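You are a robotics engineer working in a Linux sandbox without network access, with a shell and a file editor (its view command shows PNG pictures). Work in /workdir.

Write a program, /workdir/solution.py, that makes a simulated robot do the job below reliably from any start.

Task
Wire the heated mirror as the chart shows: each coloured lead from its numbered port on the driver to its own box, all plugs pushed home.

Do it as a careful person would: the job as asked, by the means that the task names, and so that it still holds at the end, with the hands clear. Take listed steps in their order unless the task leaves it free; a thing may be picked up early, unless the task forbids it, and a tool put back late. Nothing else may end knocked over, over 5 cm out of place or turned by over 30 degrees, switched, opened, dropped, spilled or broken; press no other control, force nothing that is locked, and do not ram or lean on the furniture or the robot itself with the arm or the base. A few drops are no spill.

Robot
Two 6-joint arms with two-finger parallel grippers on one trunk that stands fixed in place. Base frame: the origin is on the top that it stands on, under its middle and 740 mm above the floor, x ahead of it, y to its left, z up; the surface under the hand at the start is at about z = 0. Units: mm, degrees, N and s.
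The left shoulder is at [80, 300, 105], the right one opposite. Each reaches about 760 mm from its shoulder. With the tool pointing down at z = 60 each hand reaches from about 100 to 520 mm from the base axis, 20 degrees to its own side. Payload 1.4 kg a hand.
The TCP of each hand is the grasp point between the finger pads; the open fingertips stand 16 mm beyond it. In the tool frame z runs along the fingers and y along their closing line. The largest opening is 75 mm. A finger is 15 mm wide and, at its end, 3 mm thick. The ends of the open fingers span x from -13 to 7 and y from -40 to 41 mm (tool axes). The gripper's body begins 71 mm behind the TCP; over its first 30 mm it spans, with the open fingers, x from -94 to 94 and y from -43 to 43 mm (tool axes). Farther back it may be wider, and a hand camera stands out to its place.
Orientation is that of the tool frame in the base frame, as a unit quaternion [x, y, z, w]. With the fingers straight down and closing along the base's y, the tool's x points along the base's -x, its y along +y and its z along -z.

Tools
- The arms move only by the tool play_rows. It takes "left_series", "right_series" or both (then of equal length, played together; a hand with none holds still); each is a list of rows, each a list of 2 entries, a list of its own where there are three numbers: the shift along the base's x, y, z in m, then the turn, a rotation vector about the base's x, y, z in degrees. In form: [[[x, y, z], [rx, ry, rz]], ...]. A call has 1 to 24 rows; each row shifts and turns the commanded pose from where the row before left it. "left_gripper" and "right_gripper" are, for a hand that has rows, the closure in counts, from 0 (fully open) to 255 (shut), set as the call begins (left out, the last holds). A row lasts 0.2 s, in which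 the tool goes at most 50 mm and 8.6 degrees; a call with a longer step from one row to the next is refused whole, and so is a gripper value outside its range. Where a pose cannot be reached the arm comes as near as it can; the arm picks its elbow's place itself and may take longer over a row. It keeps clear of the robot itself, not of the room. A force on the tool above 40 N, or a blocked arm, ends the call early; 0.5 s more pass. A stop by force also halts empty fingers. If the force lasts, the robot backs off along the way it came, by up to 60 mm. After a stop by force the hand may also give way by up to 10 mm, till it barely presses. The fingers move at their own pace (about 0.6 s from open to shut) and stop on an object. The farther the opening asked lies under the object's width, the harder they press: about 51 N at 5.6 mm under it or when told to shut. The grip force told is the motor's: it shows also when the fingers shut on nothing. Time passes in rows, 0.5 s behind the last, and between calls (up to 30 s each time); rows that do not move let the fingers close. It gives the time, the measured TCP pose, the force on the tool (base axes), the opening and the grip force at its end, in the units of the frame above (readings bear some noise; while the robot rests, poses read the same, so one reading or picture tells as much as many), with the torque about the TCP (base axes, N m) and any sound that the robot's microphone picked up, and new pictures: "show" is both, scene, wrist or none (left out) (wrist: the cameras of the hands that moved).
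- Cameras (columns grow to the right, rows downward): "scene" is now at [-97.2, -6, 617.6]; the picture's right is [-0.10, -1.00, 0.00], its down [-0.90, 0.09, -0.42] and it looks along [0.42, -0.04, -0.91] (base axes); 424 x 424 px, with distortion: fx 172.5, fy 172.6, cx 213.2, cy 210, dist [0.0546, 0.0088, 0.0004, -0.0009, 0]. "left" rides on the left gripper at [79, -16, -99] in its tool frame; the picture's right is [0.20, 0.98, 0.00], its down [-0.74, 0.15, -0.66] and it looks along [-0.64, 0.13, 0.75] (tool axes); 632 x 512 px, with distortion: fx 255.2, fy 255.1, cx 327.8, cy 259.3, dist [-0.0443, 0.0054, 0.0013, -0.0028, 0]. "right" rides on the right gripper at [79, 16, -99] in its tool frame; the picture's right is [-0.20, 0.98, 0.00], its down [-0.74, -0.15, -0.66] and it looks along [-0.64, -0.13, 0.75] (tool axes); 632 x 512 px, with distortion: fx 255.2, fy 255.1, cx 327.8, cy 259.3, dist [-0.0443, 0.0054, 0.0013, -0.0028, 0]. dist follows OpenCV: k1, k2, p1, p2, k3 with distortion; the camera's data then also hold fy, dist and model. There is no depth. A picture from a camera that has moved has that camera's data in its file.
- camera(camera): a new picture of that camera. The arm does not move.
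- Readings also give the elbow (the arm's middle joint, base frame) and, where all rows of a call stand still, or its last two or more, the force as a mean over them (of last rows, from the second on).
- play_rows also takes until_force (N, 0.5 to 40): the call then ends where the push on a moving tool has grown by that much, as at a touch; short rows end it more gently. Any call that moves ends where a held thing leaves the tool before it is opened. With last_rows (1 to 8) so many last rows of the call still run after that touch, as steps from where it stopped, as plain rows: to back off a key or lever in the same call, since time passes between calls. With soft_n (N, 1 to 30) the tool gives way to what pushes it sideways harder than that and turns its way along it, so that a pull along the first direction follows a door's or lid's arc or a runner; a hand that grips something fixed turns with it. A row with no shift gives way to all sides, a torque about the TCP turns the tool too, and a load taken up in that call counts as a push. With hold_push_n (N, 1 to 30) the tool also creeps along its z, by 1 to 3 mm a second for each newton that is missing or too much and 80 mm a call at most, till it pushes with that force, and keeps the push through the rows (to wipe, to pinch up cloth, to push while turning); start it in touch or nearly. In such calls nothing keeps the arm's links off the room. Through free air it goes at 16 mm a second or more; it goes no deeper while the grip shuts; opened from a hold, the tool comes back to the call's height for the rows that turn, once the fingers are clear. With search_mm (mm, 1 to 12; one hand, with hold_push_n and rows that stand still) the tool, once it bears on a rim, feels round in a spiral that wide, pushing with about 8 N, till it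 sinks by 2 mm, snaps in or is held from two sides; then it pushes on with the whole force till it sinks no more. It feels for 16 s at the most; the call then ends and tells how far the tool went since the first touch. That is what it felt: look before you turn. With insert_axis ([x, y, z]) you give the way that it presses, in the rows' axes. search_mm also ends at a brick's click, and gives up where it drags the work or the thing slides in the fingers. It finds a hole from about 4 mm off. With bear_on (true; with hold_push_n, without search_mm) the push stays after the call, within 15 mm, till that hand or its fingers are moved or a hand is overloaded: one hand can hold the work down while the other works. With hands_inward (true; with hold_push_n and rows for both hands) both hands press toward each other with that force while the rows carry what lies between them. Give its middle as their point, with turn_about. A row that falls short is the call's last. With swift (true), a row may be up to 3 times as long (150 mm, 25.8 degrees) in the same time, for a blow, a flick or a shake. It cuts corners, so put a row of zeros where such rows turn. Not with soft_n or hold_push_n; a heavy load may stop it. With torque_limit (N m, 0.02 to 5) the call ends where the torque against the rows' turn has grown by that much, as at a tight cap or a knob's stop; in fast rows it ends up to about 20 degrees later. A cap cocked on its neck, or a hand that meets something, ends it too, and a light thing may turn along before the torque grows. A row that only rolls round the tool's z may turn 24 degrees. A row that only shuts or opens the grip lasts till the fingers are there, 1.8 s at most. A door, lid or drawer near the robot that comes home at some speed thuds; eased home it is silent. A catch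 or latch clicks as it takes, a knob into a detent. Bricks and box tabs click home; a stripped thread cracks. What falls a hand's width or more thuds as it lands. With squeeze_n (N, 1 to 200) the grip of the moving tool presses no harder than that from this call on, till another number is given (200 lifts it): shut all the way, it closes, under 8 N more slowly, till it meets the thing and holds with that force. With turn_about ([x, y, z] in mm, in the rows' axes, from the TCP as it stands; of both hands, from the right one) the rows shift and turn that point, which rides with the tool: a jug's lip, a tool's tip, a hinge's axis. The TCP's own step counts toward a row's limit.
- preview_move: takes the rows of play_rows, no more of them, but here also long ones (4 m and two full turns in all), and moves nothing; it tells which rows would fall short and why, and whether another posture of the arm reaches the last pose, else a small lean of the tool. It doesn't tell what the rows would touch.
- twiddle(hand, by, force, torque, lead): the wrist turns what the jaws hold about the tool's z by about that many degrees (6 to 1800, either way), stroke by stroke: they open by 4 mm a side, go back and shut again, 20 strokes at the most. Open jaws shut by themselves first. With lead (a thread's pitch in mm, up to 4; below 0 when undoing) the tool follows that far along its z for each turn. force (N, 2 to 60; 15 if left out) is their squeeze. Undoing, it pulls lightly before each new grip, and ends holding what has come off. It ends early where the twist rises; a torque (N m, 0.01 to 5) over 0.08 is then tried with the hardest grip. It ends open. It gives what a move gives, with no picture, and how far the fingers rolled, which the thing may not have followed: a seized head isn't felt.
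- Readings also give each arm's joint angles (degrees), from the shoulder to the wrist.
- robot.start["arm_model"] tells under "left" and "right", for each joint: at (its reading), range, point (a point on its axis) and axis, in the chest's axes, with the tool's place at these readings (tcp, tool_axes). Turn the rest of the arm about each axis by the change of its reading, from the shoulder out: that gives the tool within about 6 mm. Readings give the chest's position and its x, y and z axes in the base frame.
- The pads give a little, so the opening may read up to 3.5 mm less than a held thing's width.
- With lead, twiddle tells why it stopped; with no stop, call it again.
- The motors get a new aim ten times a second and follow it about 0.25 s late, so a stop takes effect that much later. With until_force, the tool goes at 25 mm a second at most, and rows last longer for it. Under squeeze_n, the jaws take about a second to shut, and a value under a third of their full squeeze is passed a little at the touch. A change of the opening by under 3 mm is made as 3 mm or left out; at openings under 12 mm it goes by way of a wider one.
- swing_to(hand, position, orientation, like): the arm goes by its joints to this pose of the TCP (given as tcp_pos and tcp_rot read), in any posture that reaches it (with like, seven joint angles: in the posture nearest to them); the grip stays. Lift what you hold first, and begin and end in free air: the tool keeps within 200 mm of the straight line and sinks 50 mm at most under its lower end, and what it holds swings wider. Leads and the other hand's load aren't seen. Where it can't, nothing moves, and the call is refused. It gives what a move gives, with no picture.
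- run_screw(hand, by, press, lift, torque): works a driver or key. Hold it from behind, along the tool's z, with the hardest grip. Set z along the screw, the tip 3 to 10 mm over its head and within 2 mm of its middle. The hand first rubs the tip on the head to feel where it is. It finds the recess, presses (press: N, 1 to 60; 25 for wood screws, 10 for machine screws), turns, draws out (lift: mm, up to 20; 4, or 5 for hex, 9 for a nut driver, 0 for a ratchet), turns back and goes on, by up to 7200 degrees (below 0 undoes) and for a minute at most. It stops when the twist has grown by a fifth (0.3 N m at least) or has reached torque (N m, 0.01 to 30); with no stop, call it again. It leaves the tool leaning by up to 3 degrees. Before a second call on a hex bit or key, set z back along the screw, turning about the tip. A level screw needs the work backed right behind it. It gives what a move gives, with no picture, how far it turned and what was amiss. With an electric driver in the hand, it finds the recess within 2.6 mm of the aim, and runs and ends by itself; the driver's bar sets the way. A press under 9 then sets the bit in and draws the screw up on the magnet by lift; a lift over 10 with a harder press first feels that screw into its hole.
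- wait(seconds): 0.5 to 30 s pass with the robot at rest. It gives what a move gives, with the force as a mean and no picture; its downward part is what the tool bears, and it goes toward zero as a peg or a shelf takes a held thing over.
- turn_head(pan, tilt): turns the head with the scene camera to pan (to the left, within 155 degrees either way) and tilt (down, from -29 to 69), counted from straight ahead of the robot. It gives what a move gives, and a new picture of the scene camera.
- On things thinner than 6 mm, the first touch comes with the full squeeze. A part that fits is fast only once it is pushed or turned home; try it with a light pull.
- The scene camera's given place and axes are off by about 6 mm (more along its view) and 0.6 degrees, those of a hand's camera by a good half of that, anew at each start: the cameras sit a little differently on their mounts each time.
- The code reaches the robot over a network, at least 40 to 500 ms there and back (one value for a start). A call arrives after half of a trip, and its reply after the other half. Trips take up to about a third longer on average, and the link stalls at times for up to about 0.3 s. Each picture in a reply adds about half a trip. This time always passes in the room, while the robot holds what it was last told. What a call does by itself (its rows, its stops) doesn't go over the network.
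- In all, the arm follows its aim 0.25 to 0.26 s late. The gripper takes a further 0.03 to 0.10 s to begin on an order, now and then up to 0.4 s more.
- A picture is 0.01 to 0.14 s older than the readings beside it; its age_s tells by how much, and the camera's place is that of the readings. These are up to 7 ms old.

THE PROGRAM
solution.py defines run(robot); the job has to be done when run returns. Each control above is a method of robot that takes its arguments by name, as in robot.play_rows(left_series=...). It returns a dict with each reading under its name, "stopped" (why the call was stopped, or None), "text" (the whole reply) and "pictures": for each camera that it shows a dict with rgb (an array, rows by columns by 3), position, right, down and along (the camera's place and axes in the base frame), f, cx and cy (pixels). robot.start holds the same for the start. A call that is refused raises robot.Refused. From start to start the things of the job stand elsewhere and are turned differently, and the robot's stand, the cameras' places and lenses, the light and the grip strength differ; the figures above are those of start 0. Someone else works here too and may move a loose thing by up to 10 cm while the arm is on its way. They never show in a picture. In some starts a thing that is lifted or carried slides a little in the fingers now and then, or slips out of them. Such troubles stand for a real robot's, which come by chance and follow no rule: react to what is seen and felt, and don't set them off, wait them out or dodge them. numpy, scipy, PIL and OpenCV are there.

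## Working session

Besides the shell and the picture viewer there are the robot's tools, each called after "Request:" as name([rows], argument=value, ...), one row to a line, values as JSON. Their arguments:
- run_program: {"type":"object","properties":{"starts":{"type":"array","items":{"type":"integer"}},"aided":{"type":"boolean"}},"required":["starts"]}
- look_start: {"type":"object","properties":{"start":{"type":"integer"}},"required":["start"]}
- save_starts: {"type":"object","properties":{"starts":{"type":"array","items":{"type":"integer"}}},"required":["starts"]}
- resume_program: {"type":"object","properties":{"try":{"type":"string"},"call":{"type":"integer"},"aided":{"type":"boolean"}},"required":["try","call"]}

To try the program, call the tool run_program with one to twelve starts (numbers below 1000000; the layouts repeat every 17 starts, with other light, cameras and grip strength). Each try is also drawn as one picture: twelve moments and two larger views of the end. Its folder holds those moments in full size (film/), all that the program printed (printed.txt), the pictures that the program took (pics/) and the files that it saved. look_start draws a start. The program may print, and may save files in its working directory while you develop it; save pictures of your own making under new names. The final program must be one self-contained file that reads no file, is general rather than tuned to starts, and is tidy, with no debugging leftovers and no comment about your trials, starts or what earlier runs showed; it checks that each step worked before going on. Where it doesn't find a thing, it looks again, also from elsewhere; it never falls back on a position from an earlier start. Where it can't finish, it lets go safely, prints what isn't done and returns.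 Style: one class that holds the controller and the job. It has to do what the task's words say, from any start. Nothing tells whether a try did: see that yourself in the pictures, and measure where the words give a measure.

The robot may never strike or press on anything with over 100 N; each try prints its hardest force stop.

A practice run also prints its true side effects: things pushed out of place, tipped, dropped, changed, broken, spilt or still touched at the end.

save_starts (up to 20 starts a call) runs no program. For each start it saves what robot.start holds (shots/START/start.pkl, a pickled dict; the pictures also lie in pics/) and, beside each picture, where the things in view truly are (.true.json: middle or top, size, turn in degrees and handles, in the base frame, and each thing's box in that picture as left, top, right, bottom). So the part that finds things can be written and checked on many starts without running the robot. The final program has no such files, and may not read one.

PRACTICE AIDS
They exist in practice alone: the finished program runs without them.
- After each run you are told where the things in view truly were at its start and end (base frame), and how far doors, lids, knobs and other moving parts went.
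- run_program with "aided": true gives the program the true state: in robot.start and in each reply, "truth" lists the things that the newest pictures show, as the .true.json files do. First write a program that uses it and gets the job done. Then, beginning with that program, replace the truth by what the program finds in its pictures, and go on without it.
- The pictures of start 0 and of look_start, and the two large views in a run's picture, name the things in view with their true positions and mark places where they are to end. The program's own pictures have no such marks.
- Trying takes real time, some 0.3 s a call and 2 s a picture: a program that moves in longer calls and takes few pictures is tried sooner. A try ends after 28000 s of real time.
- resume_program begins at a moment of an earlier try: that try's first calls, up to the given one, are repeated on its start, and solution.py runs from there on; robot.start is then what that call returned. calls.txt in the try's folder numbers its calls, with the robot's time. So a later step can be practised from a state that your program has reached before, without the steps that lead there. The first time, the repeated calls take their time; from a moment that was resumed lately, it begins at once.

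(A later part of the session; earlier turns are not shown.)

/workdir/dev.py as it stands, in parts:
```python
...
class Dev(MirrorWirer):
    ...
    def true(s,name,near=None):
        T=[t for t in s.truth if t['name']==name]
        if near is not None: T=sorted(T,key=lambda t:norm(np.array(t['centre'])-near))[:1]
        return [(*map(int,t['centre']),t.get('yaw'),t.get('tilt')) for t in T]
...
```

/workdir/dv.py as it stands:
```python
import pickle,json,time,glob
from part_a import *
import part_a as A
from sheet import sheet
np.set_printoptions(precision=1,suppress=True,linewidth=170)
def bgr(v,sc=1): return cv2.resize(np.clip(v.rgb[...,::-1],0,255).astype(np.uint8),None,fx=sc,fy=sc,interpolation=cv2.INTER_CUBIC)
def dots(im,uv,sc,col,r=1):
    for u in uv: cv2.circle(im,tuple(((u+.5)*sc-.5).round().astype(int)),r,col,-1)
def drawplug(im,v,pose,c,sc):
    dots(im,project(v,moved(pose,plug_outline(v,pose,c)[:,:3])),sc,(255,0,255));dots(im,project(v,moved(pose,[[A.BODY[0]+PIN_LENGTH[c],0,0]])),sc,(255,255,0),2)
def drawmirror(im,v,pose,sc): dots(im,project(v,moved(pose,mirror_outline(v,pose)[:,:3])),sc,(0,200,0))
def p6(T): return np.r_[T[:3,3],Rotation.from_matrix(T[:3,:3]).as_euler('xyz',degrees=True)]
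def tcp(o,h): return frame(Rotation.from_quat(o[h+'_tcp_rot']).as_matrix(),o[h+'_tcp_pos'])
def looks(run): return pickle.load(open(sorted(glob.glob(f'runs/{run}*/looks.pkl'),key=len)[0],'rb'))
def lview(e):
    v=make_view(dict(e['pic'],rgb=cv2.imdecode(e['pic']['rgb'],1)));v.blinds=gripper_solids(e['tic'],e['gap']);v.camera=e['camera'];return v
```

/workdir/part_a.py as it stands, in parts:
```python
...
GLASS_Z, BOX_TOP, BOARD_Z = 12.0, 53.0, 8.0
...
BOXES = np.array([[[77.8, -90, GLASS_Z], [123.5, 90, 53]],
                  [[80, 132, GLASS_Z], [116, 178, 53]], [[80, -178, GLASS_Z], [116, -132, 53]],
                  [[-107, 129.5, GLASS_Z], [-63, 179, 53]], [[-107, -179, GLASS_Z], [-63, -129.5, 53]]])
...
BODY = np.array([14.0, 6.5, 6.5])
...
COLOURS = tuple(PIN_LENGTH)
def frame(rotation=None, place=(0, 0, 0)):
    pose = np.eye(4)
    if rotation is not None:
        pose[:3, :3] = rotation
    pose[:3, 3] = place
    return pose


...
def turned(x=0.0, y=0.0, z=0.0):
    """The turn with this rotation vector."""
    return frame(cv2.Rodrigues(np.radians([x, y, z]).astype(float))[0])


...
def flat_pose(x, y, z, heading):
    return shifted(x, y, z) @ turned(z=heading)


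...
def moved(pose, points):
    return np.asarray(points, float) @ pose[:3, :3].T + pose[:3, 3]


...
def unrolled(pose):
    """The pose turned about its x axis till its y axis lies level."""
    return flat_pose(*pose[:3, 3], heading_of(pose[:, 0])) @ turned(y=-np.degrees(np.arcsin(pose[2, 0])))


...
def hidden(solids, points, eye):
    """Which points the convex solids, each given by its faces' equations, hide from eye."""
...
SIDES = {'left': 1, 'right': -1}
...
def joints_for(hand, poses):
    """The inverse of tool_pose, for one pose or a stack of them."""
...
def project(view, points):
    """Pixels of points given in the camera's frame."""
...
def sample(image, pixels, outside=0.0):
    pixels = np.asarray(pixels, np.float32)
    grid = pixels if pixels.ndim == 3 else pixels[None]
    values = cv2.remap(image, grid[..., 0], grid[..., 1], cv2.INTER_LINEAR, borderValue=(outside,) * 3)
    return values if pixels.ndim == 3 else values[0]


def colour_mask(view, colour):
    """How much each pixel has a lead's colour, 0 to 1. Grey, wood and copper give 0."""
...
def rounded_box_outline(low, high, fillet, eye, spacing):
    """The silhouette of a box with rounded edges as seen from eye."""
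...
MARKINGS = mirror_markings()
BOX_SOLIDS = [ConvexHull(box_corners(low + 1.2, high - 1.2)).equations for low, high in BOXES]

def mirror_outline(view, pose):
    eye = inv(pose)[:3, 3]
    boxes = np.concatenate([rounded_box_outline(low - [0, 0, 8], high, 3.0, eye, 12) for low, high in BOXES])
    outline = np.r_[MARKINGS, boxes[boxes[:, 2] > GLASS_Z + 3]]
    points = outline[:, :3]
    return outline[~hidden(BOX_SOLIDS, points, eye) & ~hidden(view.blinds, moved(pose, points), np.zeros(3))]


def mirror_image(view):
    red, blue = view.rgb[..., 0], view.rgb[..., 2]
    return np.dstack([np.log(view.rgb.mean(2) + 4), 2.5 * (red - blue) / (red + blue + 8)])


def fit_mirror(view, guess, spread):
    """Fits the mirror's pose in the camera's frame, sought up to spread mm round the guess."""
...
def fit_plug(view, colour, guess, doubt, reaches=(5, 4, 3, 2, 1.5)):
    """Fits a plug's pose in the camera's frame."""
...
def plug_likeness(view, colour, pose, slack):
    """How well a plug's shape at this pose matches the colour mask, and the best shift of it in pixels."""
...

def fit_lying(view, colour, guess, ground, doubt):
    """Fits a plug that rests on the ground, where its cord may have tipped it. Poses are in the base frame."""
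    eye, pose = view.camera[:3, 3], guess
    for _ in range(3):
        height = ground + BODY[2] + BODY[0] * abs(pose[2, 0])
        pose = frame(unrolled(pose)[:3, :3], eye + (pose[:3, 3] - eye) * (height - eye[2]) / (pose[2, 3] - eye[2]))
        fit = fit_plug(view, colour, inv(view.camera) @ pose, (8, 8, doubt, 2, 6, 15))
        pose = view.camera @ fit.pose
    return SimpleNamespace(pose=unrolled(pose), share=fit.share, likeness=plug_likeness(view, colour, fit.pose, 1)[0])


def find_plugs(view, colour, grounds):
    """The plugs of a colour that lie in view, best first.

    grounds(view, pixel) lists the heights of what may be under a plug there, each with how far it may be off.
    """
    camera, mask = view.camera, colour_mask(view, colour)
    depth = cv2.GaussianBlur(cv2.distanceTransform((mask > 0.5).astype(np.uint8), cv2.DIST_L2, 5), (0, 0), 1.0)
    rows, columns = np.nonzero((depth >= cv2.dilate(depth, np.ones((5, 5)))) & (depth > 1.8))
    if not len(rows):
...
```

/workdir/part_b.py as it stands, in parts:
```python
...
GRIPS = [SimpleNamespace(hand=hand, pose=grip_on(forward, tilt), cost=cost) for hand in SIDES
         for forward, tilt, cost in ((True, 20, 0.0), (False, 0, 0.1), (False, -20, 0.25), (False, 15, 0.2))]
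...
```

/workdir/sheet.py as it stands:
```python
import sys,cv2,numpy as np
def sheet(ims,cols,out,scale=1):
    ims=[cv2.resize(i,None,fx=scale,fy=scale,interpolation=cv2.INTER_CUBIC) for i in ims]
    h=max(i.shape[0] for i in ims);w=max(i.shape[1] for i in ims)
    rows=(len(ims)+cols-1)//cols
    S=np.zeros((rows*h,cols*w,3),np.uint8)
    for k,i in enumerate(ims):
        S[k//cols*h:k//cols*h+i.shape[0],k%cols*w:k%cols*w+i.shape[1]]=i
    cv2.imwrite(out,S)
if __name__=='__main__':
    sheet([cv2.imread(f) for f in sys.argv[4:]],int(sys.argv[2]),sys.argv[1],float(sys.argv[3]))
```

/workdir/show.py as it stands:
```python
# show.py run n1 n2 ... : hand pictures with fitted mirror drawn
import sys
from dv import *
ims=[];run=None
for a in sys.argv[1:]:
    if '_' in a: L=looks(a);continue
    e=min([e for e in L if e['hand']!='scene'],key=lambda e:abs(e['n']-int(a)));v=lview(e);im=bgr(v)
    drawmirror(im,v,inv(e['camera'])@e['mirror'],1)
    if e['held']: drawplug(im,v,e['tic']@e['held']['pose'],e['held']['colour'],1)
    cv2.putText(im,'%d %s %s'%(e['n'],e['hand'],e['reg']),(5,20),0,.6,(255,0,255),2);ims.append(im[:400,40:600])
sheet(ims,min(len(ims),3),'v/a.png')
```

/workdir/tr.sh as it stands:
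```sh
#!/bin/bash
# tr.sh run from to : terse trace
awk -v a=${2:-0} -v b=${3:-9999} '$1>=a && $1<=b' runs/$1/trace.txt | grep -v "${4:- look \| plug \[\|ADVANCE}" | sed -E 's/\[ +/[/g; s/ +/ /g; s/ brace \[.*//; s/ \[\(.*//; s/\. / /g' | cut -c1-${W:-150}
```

View /workdir/runs/025_start1/film/11_1857s.png

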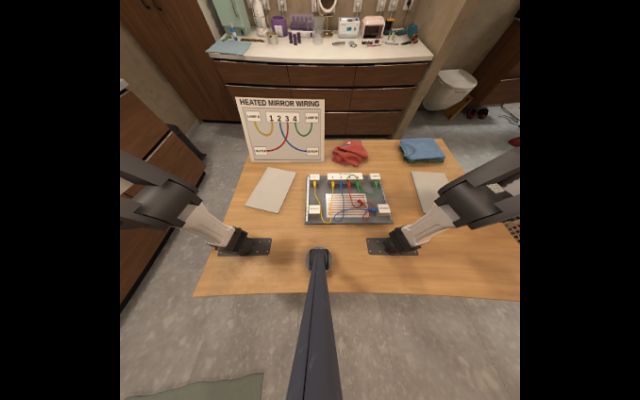

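```bash
cd /workdir && python3 - <<'E'
import json,glob,pickle,numpy as np
from part_a import *
M=pickle.load(open('mirrors.pkl','rb'))
np.set_printoptions(precision=0,suppress=True,linewidth=200)
for st in range(17):
    T=[t for f in glob.glob(f'shots/{st}/pics/*.true.json') for t in (lambda j:j if isinstance(j,list) else j.get('things',[]))(json.load(open(f)))]
    m=flat_pose(M[st][0],M[st][1],0,M[st][2])
    seen={}
    for t in T:
        if 'plug' in t['name']:
            seen[(t['name'][0],tuple(t['centre']))]=t
    out=[]
    for (c,p),t in sorted(seen.items()):
        q=moved(inv(m),p);out.append('%s(%d,%d)'%(c,q[0],q[1]))
    print(st,np.array(M[st]),' '.join(out))
E
```

```text
0 [288. -26. -11.] b(-131,372) g(-119,332) g(-110,291) r(62,-425) r(73,-466) y(40,-344) y(51,-385)
1 [ 294. -132.    1.] b(-18,418) b(-8,458) g(-39,336) g(-27,376) r(-68,-500) r(-64,-459) y(-58,-418) y(-53,-376)
2 [300.  15.  -6.] b(-101,526) b(-96,567) g(-103,483) r(-3,-430) r(-8,-389) y(-13,-347) y(-18,-305)
3 [ 305. -188.   11.] b(31,416) b(44,455) g(5,336) g(19,376) r(-152,-430) r(-140,-391) y(-127,-351)
4 [330. 175.   3.] b(-43,375) b(-39,333) g(-33,292) g(-29,249) r(-103,-492) r(-99,-450) y(-95,-408) y(-90,-366)
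5 [ 300. -220.  -11.] b(-108,410) b(-106,453) g(-110,326) g(-108,369) r(36,-442) r(50,-481) y(7,-363) y(21,-402)
6 [250. -20.  -9.] b(-124,470) b(-116,429) g(-106,388) g(-97,347) r(25,-435) r(22,-394) y(21,-351) y(18,-309)
7 [ 318. -148.  -12.] b(-142,388) b(-150,430) g(-124,306) g(-132,347) r(10,-474) r(11,-432) y(11,-390)
8 [ 321. -173.    4.] b(-13,435) b(-10,392) g(-5,351) g(-3,308) r(-125,-478) r(-112,-438) y(-100,-397) y(-87,-357)
9 [303. 167.   3.] b(-54,433) b(-38,394) g(-19,356) g(-3,318) r(-59,-370) r(-54,-411) y(-69,-286) y(-64,-329)
10 [233.  -2.   5.] b(0,450) b(1,408) g(5,366) g(7,324) y(-67,-299) y(-64,-340)
11 [ 319. -152.    4.] b(-10,399) b(-7,441) g(-15,315) g(-11,357) r(-106,-386) r(-107,-428) y(-105,-302) y(-105,-344)
12 [290.   9.   7.] b(27,450) b(44,488) g(-5,372) g(12,410) r(-105,-380) y(-87,-341) y(-69,-303)
13 [279.  69.  -3.] b(-83,425) b(-77,466) r(-69,-400) r(-63,-357) y(-57,-316) y(-51,-275)
14 [ 317. -199.    3.] b(-16,466) b(-17,424) g(-17,382) g(-18,340) r(-74,-445) r(-60,-485) y(-101,-367) y(-87,-405)
15 [281.  29.   1.] b(-68,503) b(-53,542) g(-96,423) g(-81,462) y(-82,-351) y(-65,-312)
16 [280. 130.   3.] b(23,350) b(27,392) g(17,266) g(22,308) r(-30,-379) r(-30,-422) y(-32,-295) y(-31,-337)
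```

```bash
cd /workdir && grep -h END runs/025*/trace.txt | grep real; cat > t35.py <<'E'
import re,glob,sys,numpy as np
np.set_printoptions(precision=1,suppress=True,linewidth=220)
def nums(s): return np.array([float(x) for x in re.findall(r'-?\d+\.?\d*',s)])
for f in sorted(glob.glob('runs/%s*/trace.txt'%sys.argv[1])):
    cur=None;R=[]
    for l in open(f):
        if 'INSERT' in l or ' LAY ' in l: cur=[];R.append((l.split()[2:7],cur))
        if any(k in l for k in('push','FAILED','SEATED','ADVANCE')): cur=None
        m=re.search(r' at \[(.*?)\] true \[(.*?)\] (\d+) held \[(.*?)\]',l)
        if m and cur is not None: cur.append([*nums(m.group(4)),nums(m.group(1))[2]-nums(m.group(2))[2]])
    for tag,c in R:
        if len(c)>=3 and tag[0]=='INSERT':
            c=np.array(c);g=int(tag[3])%4
            a=np.radians({0:-54.5,1:34.5,2:54.5,3:19.5}[g]);al=c[:,0]*np.sin(a)+c[:,2]*np.cos(a);pe=c[:,0]*np.cos(a)-c[:,2]*np.sin(a)
            print(f[9:16],tag[1][:3],tag[2][0],g,'n',len(c),'along %.1f+-%.1f perp %.1f+-%.1f pitch %.1f+-%.1f'%(al.mean(),al.std(),pe.mean(),pe.std(),c[:,3].mean(),c[:,3].std()),'zerr %.1f'%c[1:,4].mean())
E
python3 t35.py 025; grep -h "did not close" runs/02*/trace.txt | cut -c1-100 | head
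```

```text
1480 1842 END 4 real 2710 s cpu 223
1257 1857 END 7 real 3985 s cpu 195
423  533 END 1 real 699 s cpu 101
917 1693 END 3 real 2771 s cpu 147
start0/ gre l 0 n 14 along 2.6+-0.4 perp -0.3+-0.2 pitch -4.5+-1.4 zerr 0.7
start0/ gre l 0 n 5 along 0.6+-0.2 perp 0.3+-0.2 pitch -4.4+-0.6 zerr 0.5
start0/ gre r 0 n 8 along 3.1+-0.7 perp -1.5+-0.1 pitch -1.3+-0.6 zerr -0.4
start0/ gre r 0 n 5 along -0.4+-0.4 perp 0.3+-0.1 pitch -0.5+-0.3 zerr 2.0
start0/ gre r 0 n 5 along 1.0+-0.3 perp 0.4+-0.2 pitch -3.3+-1.7 zerr 1.9
start0/ yel r 2 n 10 along 1.8+-0.6 perp -1.8+-0.4 pitch -0.2+-2.3 zerr -0.0
start0/ yel l 0 n 14 along 0.0+-3.3 perp 6.2+-3.9 pitch 16.5+-8.1 zerr 8.0
start0/ blu l 0 n 5 along 1.3+-0.3 perp 0.1+-0.1 pitch -2.5+-0.7 zerr 0.0
start0/ blu r 3 n 6 along 0.2+-0.3 perp 5.5+-0.4 pitch 4.3+-0.7 zerr 1.3
start0/ blu r 3 n 6 along 1.3+-0.3 perp 0.2+-0.3 pitch -3.5+-0.5 zerr 1.1
start0/ red r 2 n 6 along 1.7+-0.3 perp -1.1+-0.2 pitch -5.5+-0.9 zerr 1.8
start0/ red r 0 n 6 along -0.8+-0.5 perp 0.4+-0.1 pitch -0.5+-0.4 zerr 1.8
start1/ yel r 0 n 5 along 1.4+-0.6 perp 0.6+-0.1 pitch -1.2+-1.1 zerr 0.4
start1/ yel r 0 n 6 along 2.4+-0.4 perp 0.2+-0.1 pitch 0.3+-1.1 zerr 2.1
start1/ yel r 0 n 7 along 0.5+-0.2 perp 0.5+-0.1 pitch -0.2+-0.6 zerr 1.1
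start1/ yel l 0 n 6 along 1.2+-0.3 perp 0.6+-0.0 pitch -0.1+-0.6 zerr 2.1
start1/ gre l 1 n 6 along -0.4+-0.8 perp -0.2+-0.2 pitch 0.2+-0.7 zerr -0.7
start1/ gre r 0 n 6 along 1.5+-0.6 perp 0.2+-0.0 pitch 0.6+-0.7 zerr 2.2
start1/ blu l 2 n 7 along 0.5+-0.1 perp 0.2+-0.1 pitch -3.9+-0.7 zerr 0.6
start1/ blu l 0 n 5 along 3.8+-0.4 perp -1.0+-0.0 pitch 0.6+-0.6 zerr 0.5
start1/ blu r 1 n 6 along -0.4+-0.5 perp -0.3+-0.2 pitch -0.8+-1.9 zerr -0.4
start1/ red r 0 n 13 along 2.2+-0.7 perp 0.0+-0.1 pitch 0.6+-0.6 zerr 0.7
start1/ red r 0 n 5 along 1.1+-0.4 perp 0.0+-0.0 pitch 0.5+-0.6 zerr 0.8
start1/ red r 0 n 5 along 2.2+-0.6 perp -0.0+-0.1 pitch 0.6+-0.2 zerr 0.7
start1/ red r 0 n 6 along 3.0+-0.5 perp -0.1+-0.1 pitch -0.5+-0.7 zerr 1.1
start1/ red r 0 n 7 along 2.0+-0.4 perp -1.3+-0.1 pitch -1.3+-0.9 zerr 0.7
start1/ red r 0 n 5 along 1.9+-0.5 perp -0.3+-0.0 pitch 1.2+-0.3 zerr 0.8
start1/ red l 0 n 7 along 3.6+-0.5 perp 0.1+-0.1 pitch 2.1+-0.4 zerr 1.0
start12 yel r 0 n 7 along 1.7+-0.9 perp 0.7+-0.2 pitch -1.4+-0.4 zerr 0.5
start12 yel r 0 n 5 along 0.8+-0.4 perp 0.7+-0.1 pitch -2.3+-1.3 zerr 1.1
start12 gre l 0 n 8 along 2.4+-0.4 perp 0.0+-0.0 pitch 1.2+-0.5 zerr 0.8
start12 gre l 0 n 5 along 3.8+-0.5 perp 0.1+-0.0 pitch 4.0+-0.3 zerr 0.3
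start12 gre r 0 n 5 along 1.0+-0.5 perp 1.8+-0.2 pitch 4.2+-0.6 zerr -0.7
start4/ gre l 0 n 5 along 2.4+-0.6 perp -0.2+-0.1 pitch 1.4+-0.1 zerr 1.2
start4/ gre l 0 n 6 along 2.9+-0.2 perp -0.6+-0.0 pitch -0.1+-0.3 zerr 1.9
start4/ gre l 0 n 6 along 2.7+-0.3 perp -0.8+-0.1 pitch -2.5+-0.4 zerr 1.1
start4/ yel r 2 n 8 along -0.7+-0.1 perp 1.0+-0.2 pitch 1.3+-0.8 zerr 1.1
start4/ yel l 0 n 14 along -0.6+-0.3 perp 2.9+-0.2 pitch -5.4+-1.2 zerr 3.7
start4/ yel l 0 n 9 along 0.9+-0.3 perp 1.9+-0.1 pitch -1.5+-0.5 zerr 0.7
start4/ yel l 0 n 5 along 4.5+-0.5 perp 0.1+-0.1 pitch 2.6+-0.2 zerr 2.9
start4/ yel l 0 n 7 along 4.5+-0.4 perp -0.3+-0.0 pitch 1.8+-0.2 zerr 2.1
start4/ yel l 0 n 8 along 4.3+-0.3 perp -0.1+-0.0 pitch 1.6+-0.3 zerr 2.4
start4/ yel l 0 n 5 along 5.3+-0.5 perp 0.4+-0.1 pitch 2.5+-0.3 zerr 2.4
start4/ yel l 0 n 6 along 3.0+-1.1 perp 0.1+-0.1 pitch 1.2+-0.5 zerr 1.2
start4/ yel l 0 n 6 along 4.0+-0.5 perp -0.1+-0.0 pitch 1.9+-0.2 zerr 2.1
start4/ yel l 0 n 5 along 5.8+-0.7 perp 0.7+-0.0 pitch 4.2+-0.2 zerr 1.8
start4/ yel l 0 n 5 along 4.6+-1.5 perp 0.1+-0.0 pitch 3.2+-0.9 zerr 1.1
start4/ yel l 0 n 8 along 4.7+-0.3 perp -0.1+-0.1 pitch 1.7+-0.7 zerr 1.9
```

```bash
cd /workdir && cp part_a.py bak25_a.py && cp part_b.py bak25_b.py && cat t32.py && sed -n 300,325p part_a.py && python3 - <<'E'
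exec(open('part_a.py').read()+open('part_b.py').read())
for g in GRIPS[:2]+GRIPS[4:6]:
    for h in (0,60,-60,170):
        j=joints_for(g.hand,flat_pose(300,200*SIDES[g.hand],20,h)@g.pose);print(g.hand,h,j.round(),round(j[0]-j[5]),round(j[0]+j[5]))
E
```

```text
from dv import *
import sys
ims=[]
for run,n,c in (('025_start0',676,'blue'),('025_start0',1007,'blue'),('025_start0',1125,'blue'),('025_start1',1199,'red'),('025_start1',1223,'red'),('025_start12',163,'yellow'),('025_start12',387,'green'),('025_start0',504,'yellow')):
    e=[e for e in looks(run) if e['n']==n and e['hand']!='scene'][0];v=lview(e)
    Ts=[t for t in e['truth'] if t['name']==c+' plug'];eye=v.camera[:3,3]
    t=min(Ts,key=lambda t:norm(project(v,moved(inv(v.camera),t['centre']))-[316,170]))
    px=project(v,moved(inv(v.camera),t['centre']));print(run,n,{k:t[k] for k in t if k in('centre','yaw','tilt','size')})
    best=None
    for h in range(0,360,15):
      for roll in (0,25,-25):
        g=inv(v.camera)@flat_pose(*np.array(t['centre'])+[*(e['mirror'][:2,3]*0),0],h)@turned(x=roll)
        l,off=plug_likeness(v,c,g,15)
        if best is None or l>best[0]: best=(l,h,roll,off)
    p=on_plane(v,v.camera,px+best[3],t['centre'][2])[0]
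    f=fit_plug(v,c,inv(v.camera)@flat_pose(*p,best[1])@turned(x=best[2]),(8,8,5,25,10,15));f=fit_plug(v,c,f.pose,(8,8,5,25,10,15))
    fl=fit_lying(v,c,flat_pose(*p,best[1]),12,.5)
    print('   rough %.2f'%best[0],best[1:3],'free',p6(v.camera@f.pose),'share %.2f like %.2f'%(f.share,plug_likeness(v,c,f.pose,1)[0]),'| lying %.2f %.2f'%(fl.share,fl.likeness),'found',len(find_plugs(v,c,lambda v,p:[(12,.5)])))
    im=bgr(v,3);drawplug(im,v,f.pose,c,3);x,y=(px*3).astype(int);ims.append(cv2.copyMakeBorder(im,200,200,200,200,0)[y+50:y+350,x+50:x+350])
sheet(ims,4,'v/a.png')
    normals = along[:, ::-1] * [-1, 1] / (norm(along, axis=1)[:, None] + 1e-9)
    spread = (normals * rising).sum(1)
    inside = ((pixels > 4) & (pixels < np.array(image.shape[1::-1]) - 5)).all(1)
    use = inside & (seen[:, 2] > 30) & (np.abs(spread) > 0.12)
    if not use.any():
        return np.zeros((0, 3)), np.zeros((0, 2)), np.zeros((0, 2)), np.zeros(0)
    pixels, normals = pixels[use], normals[use] * np.sign(spread[use])[:, None]
    steps = np.arange(-reach - 1.5, reach + 1.6, 0.5)
    rows = np.arange(len(pixels))
    profile = sample(image, pixels[:, None] + steps[None, :, None] * normals[:, None])
    if profile.ndim == 3:
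        profile = profile[rows, :, outline[use, 9].astype(int)]
    slope = profile[:, 4:] - profile[:, :-4]
    before, middle, after, steps = slope[:, :-2], slope[:, 1:-1], slope[:, 2:], steps[3:-3]
    peaks = np.where((middle >= before) & (middle > after), middle, 0)
    best = (np.minimum(peaks, 0.3) * np.exp(-0.5 * (steps / reach) ** 2)).argmax(1)
    a, b, c = before[rows, best], middle[rows, best], after[rows, best]
    offset = steps[best] + 0.5 * np.clip(0.5 * (a - c) / np.minimum(a - 2 * b + c, -1e-6), -1, 1)
    weights = np.clip((peaks[rows, best] - 0.04) / 0.12, 0, 1)
    return outline[use, :3], pixels + offset[:, None] * normals, normals, weights


def fit_outline(view, image, outline, pose, reaches, doubt, anchor=None):
    """Moves a thing's pose in the camera's frame till its outline lies on the image's edges.

    doubt is how far (three shifts, three turns, in the thing's axes) it may lie from anchor.
left 0 [-25.  -9. 135.  36.   8.  24.] -49 -1
left 60 [-28.   1. 125.  54.  20.  88.] -117 60
left -60 [-19.  -7. 133.  39. -13. -39.] 21 -58
left 170 [ -21.   12.  113.   75.   -4. -169.] 148 -191
left 0 [ -27.   -8.  134.   54.   -0. -153.] 125 -180
left 60 [-33.   1. 125.  54.  -0. -87.] 54 -120
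left -60 [-15.  -6. 132.  54.   0. 135.] -150 120
left 170 [-21.  11. 114.  55.   0.  11.] -31 -10
right 0 [ 25.  -9. 135.  36.  -8. -24.] 49 1
right 60 [ 19.  -7. 133.  39.  13.  39.] -21 58
right -60 [ 28.   1. 125.  54. -20. -88.] 117 -60
right 170 [ 20.  11. 114.  72.  10. 152.] -132 172
right 0 [ 27.  -8. 134.  54.   0. 153.] -125 180
right 60 [  15.   -6.  132.   54.   -0. -135.] 150 -120
right -60 [ 33.   1. 125.  54.   0.  87.] -54 120
right 170 [ 18.  10. 115.  55.  -0. -28.] 45 -10
```

```bash
cd /workdir && python3 - <<'E'
s=open('part_a.py').read()
old=s[s.index("def fit_lying("):s.index("def find_plugs(")]
new='''def resting(view, pose, ground):
    """A plug's pose, moved along the line of sight till the plug rests on the ground."""
    eye, height = view.camera[:3, 3], ground + 1.3 + (BODY - 1.3) @ np.abs(pose[2, :3])
    return frame(pose[:3, :3], eye + (pose[:3, 3] - eye) * (height - eye[2]) / (pose[2, 3] - eye[2]))


def fit_lying(view, colour, guess, ground, doubt):
    """Fits a plug that rests on the ground, where its cord may have tipped or rolled it. Poses are in the base frame."""
    plugs = []
    for roll in (0, 30, -30):
        pose = unrolled(guess) @ turned(x=roll)
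        for _ in range(3):
            pose = resting(view, pose if roll else unrolled(pose), ground)
            fit = fit_plug(view, colour, inv(view.camera) @ pose, (8, 8, doubt, 15 if roll else 2, 6, 15))
            pose = view.camera @ fit.pose
        plugs.append(SimpleNamespace(pose=unrolled(resting(view, pose, ground) if roll else pose),
                                     share=fit.share - (0.05 if roll else 0),
                                     likeness=plug_likeness(view, colour, fit.pose, 1)[0]))
        if plugs[0].share > 0.75 and plugs[0].likeness > 0.5:
            break
    return max(plugs, key=lambda plug: plug.share + plug.likeness)


'''
s=s.replace(old,new)
old=s[s.index("def mirror_outline("):s.index("def mirror_image(")]
new='''def mirror_outline(view, pose):
    """The mirror's edges but for those that its boxes, the grippers or the leads cover."""
    eye = inv(pose)[:3, 3]
    boxes = np.concatenate([rounded_box_outline(low - [0, 0, 8], high, 3.0, eye, 12) for low, high in BOXES])
    outline = np.r_[MARKINGS, boxes[boxes[:, 2] > GLASS_Z + 3]]
    points = moved(pose, outline[:, :3])
    leads = cv2.dilate(np.max([colour_mask(view, colour) for colour in COLOURS], axis=0), np.ones((5, 5)))
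    return outline[~hidden(BOX_SOLIDS, outline[:, :3], eye) & ~hidden(view.blinds, points, np.zeros(3))
                   & (sample(leads, project(view, points)) < 0.5)]


'''
s=s.replace(old,new)
open('part_a.py','w').write(s)
E
python3 t32.py
cat > t36.py <<'E'
from dv import *
import sys,bak25_a as B
for run in sys.argv[1:]:
    L=[e for e in looks(run) if e['hand']!='scene']
    out=[]
    for e in L[::6]+L[-6:]:
        v=lview(e);g=inv(e['camera'])@e['mirror']
        if abs(moved(inv(e['mirror']),e['camera'][:3,3])[1])>260: continue
        a=B.fit_mirror(v,g,0);b=fit_mirror(v,g,0);out.append((e['n'],e['reg'],a.share,b.share,a.good,b.good))
    X=np.array(out,float);print(run,len(X),'old share pct',np.percentile(X[:,2]*100,(0,10,50,90)),'new',np.percentile(X[:,3]*100,(0,10,50,90)))
    print(' low:',[(int(r[0]),int(r[1]),round(r[2],2),round(r[3],2),int(r[5])) for r in out if r[3]<.68][:12])
E
python3 t36.py 025_start1 025_start0 025_start4 | sed 's/np.float64//g'
```

```text
025_start0 676 {'centre': [182.0, -73.0, 21.0], 'size': [13.0, 13.0, 52.0], 'yaw': -47.0, 'tilt': 90}
   rough 0.81 (225, 25) free [ 182.2  -72.1   23.4   31.9   -1.7 -137.8] share 0.91 like 0.79 | lying 0.84 0.80 found 1
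025_start0 1007 {'centre': [185.0, -60.0, 23.0], 'size': [13.0, 13.0, 52.0], 'yaw': -29.0, 'tilt': 83}
   rough 0.68 (225, 25) free [ 186.4  -59.    21.4   46.5    8.2 -127.5] share 0.88 like 0.81 | lying 0.83 0.80 found 1
025_start0 1125 {'centre': [185.0, -60.0, 23.0], 'size': [13.0, 13.0, 52.0], 'yaw': -29.0, 'tilt': 83}
   rough 0.70 (225, 25) free [ 184.9  -59.9   24.    45.6    6.7 -127.2] share 0.91 like 0.80 | lying 0.86 0.81 found 2
025_start1 1199 {'centre': [261.0, -198.0, 21.0], 'size': [13.0, 13.0, 48.0], 'yaw': 134.0, 'tilt': 90}
   rough 0.95 (45, -25) free [ 263.6 -202.6   23.2  -52.8    1.9   43.2] share 0.96 like 0.92 | lying 0.91 0.91 found 2
025_start1 1223 {'centre': [261.0, -198.0, 21.0], 'size': [13.0, 13.0, 48.0], 'yaw': 134.0, 'tilt': 90}
   rough 0.95 (45, 25) free [ 264.3 -203.4   23.8   39.8    1.7   43.1] share 0.97 like 0.92 | lying 0.91 0.92 found 1
025_start12 163 {'centre': [296.0, -113.0, 20.0], 'size': [13.0, 13.0, 48.0], 'yaw': 172.0, 'tilt': 90}
   rough 0.61 (90, 0) free [ 303.5 -104.6   21.4   22.6    2.9   82.6] share 0.67 like 0.86 | lying 0.62 0.87 found 1
025_start12 387 {'centre': [270.0, -6.0, 21.0], 'size': [13.0, 13.0, 48.0], 'yaw': 67.0, 'tilt': 90}
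   rough 0.67 (330, -25) free [275.4   0.1  17.3 -38.3 -16.4 -21. ] share 0.79 like 0.84 | lying 0.89 0.89 found 1
025_start0 504 {'centre': [236.0, 49.0, 21.0], 'size': [13.0, 13.0, 48.0], 'yaw': 89.0, 'tilt': 92}
   rough 0.84 (0, 25) free [235.8  49.1  22.   28.1  -1.3  -2.5] share 0.76 like 0.86 | lying 0.71 0.88 found 1
025_start1 76 old share pct [17.2 64.1 69.9 82.9] new [17.2 78.3 82.1 90.2]
 low: [(305, 0, (0.33), (0.45), 19), (1255, 0, (0.17), (0.17), 15)]
025_start0 64 old share pct [ 0.  70.8 77.4 87.3] new [ 0.  78.2 86.1 92.8]
 low: [(387, 0, (0.53), (0.53), 165), (643, 0, 0.0, 0.0, 0), (1434, 0, 0.0, 0.0, 0)]
025_start4 59 old share pct [67.3 71.  76.1 82.5] new [75.1 78.7 84.3 89.1]
 low: []
```

```bash
cd /workdir && python3 show.py 025_start1 305 1255 025_start0 387 643 1434 && W=170 ./tr.sh 025_start1 1236 1260 XXX | tail -14
```

```text
1243 1837 look r 373 0.77 corr [-0.5 -0.8 1.5 0.3 -0 0.3] F [2.8, -0.1, 1.9] gap 28.1
1243 1837 depth blue SENSOR -0.1
1245 1839 look r 209 0.67 corr [1.3 -0.1 -0.7 -0 -0.3 0.1] F [-2.1, -1.5, -1.7] gap 28.1
1245 1839 depth green 4 -0.4
1247 1841 look r 206 0.68 corr [0.7 -0.2 0.2 0.3 0.3 -0.1] F [-1.7, -0.8, -0.6] gap 28.1
1247 1841 depth red 3 2.7
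1249 1843 look r 158 0.64 corr [0.4 -0 0.4 0 0.2 0.2] F [6.5, 2.0, 3.6] gap 28.1
1249 1843 depth blue 2 -0.8
1251 1845 look r 126 0.63 corr [-0 -1.2 -1.3 -0.2 0.4 -0.2] F [-4.7, -3.7, -1.7] gap 28.1
1251 1845 depth yellow 1 -1.4
1253 1848 look r 35 0.49 NOREG corr [0 0 0 -0 0 -0.] F [-3.1, -3.0, -2.3] gap 28.1
1255 1850 look r 26 0.35 NOREG corr [0 0 -0 -0 0 -0.] F [-2.9, -3.2, -0.9] gap 28.1
1255 1850 SETBACK None
1257 1857 END 7 real 3985 s cpu 195
```

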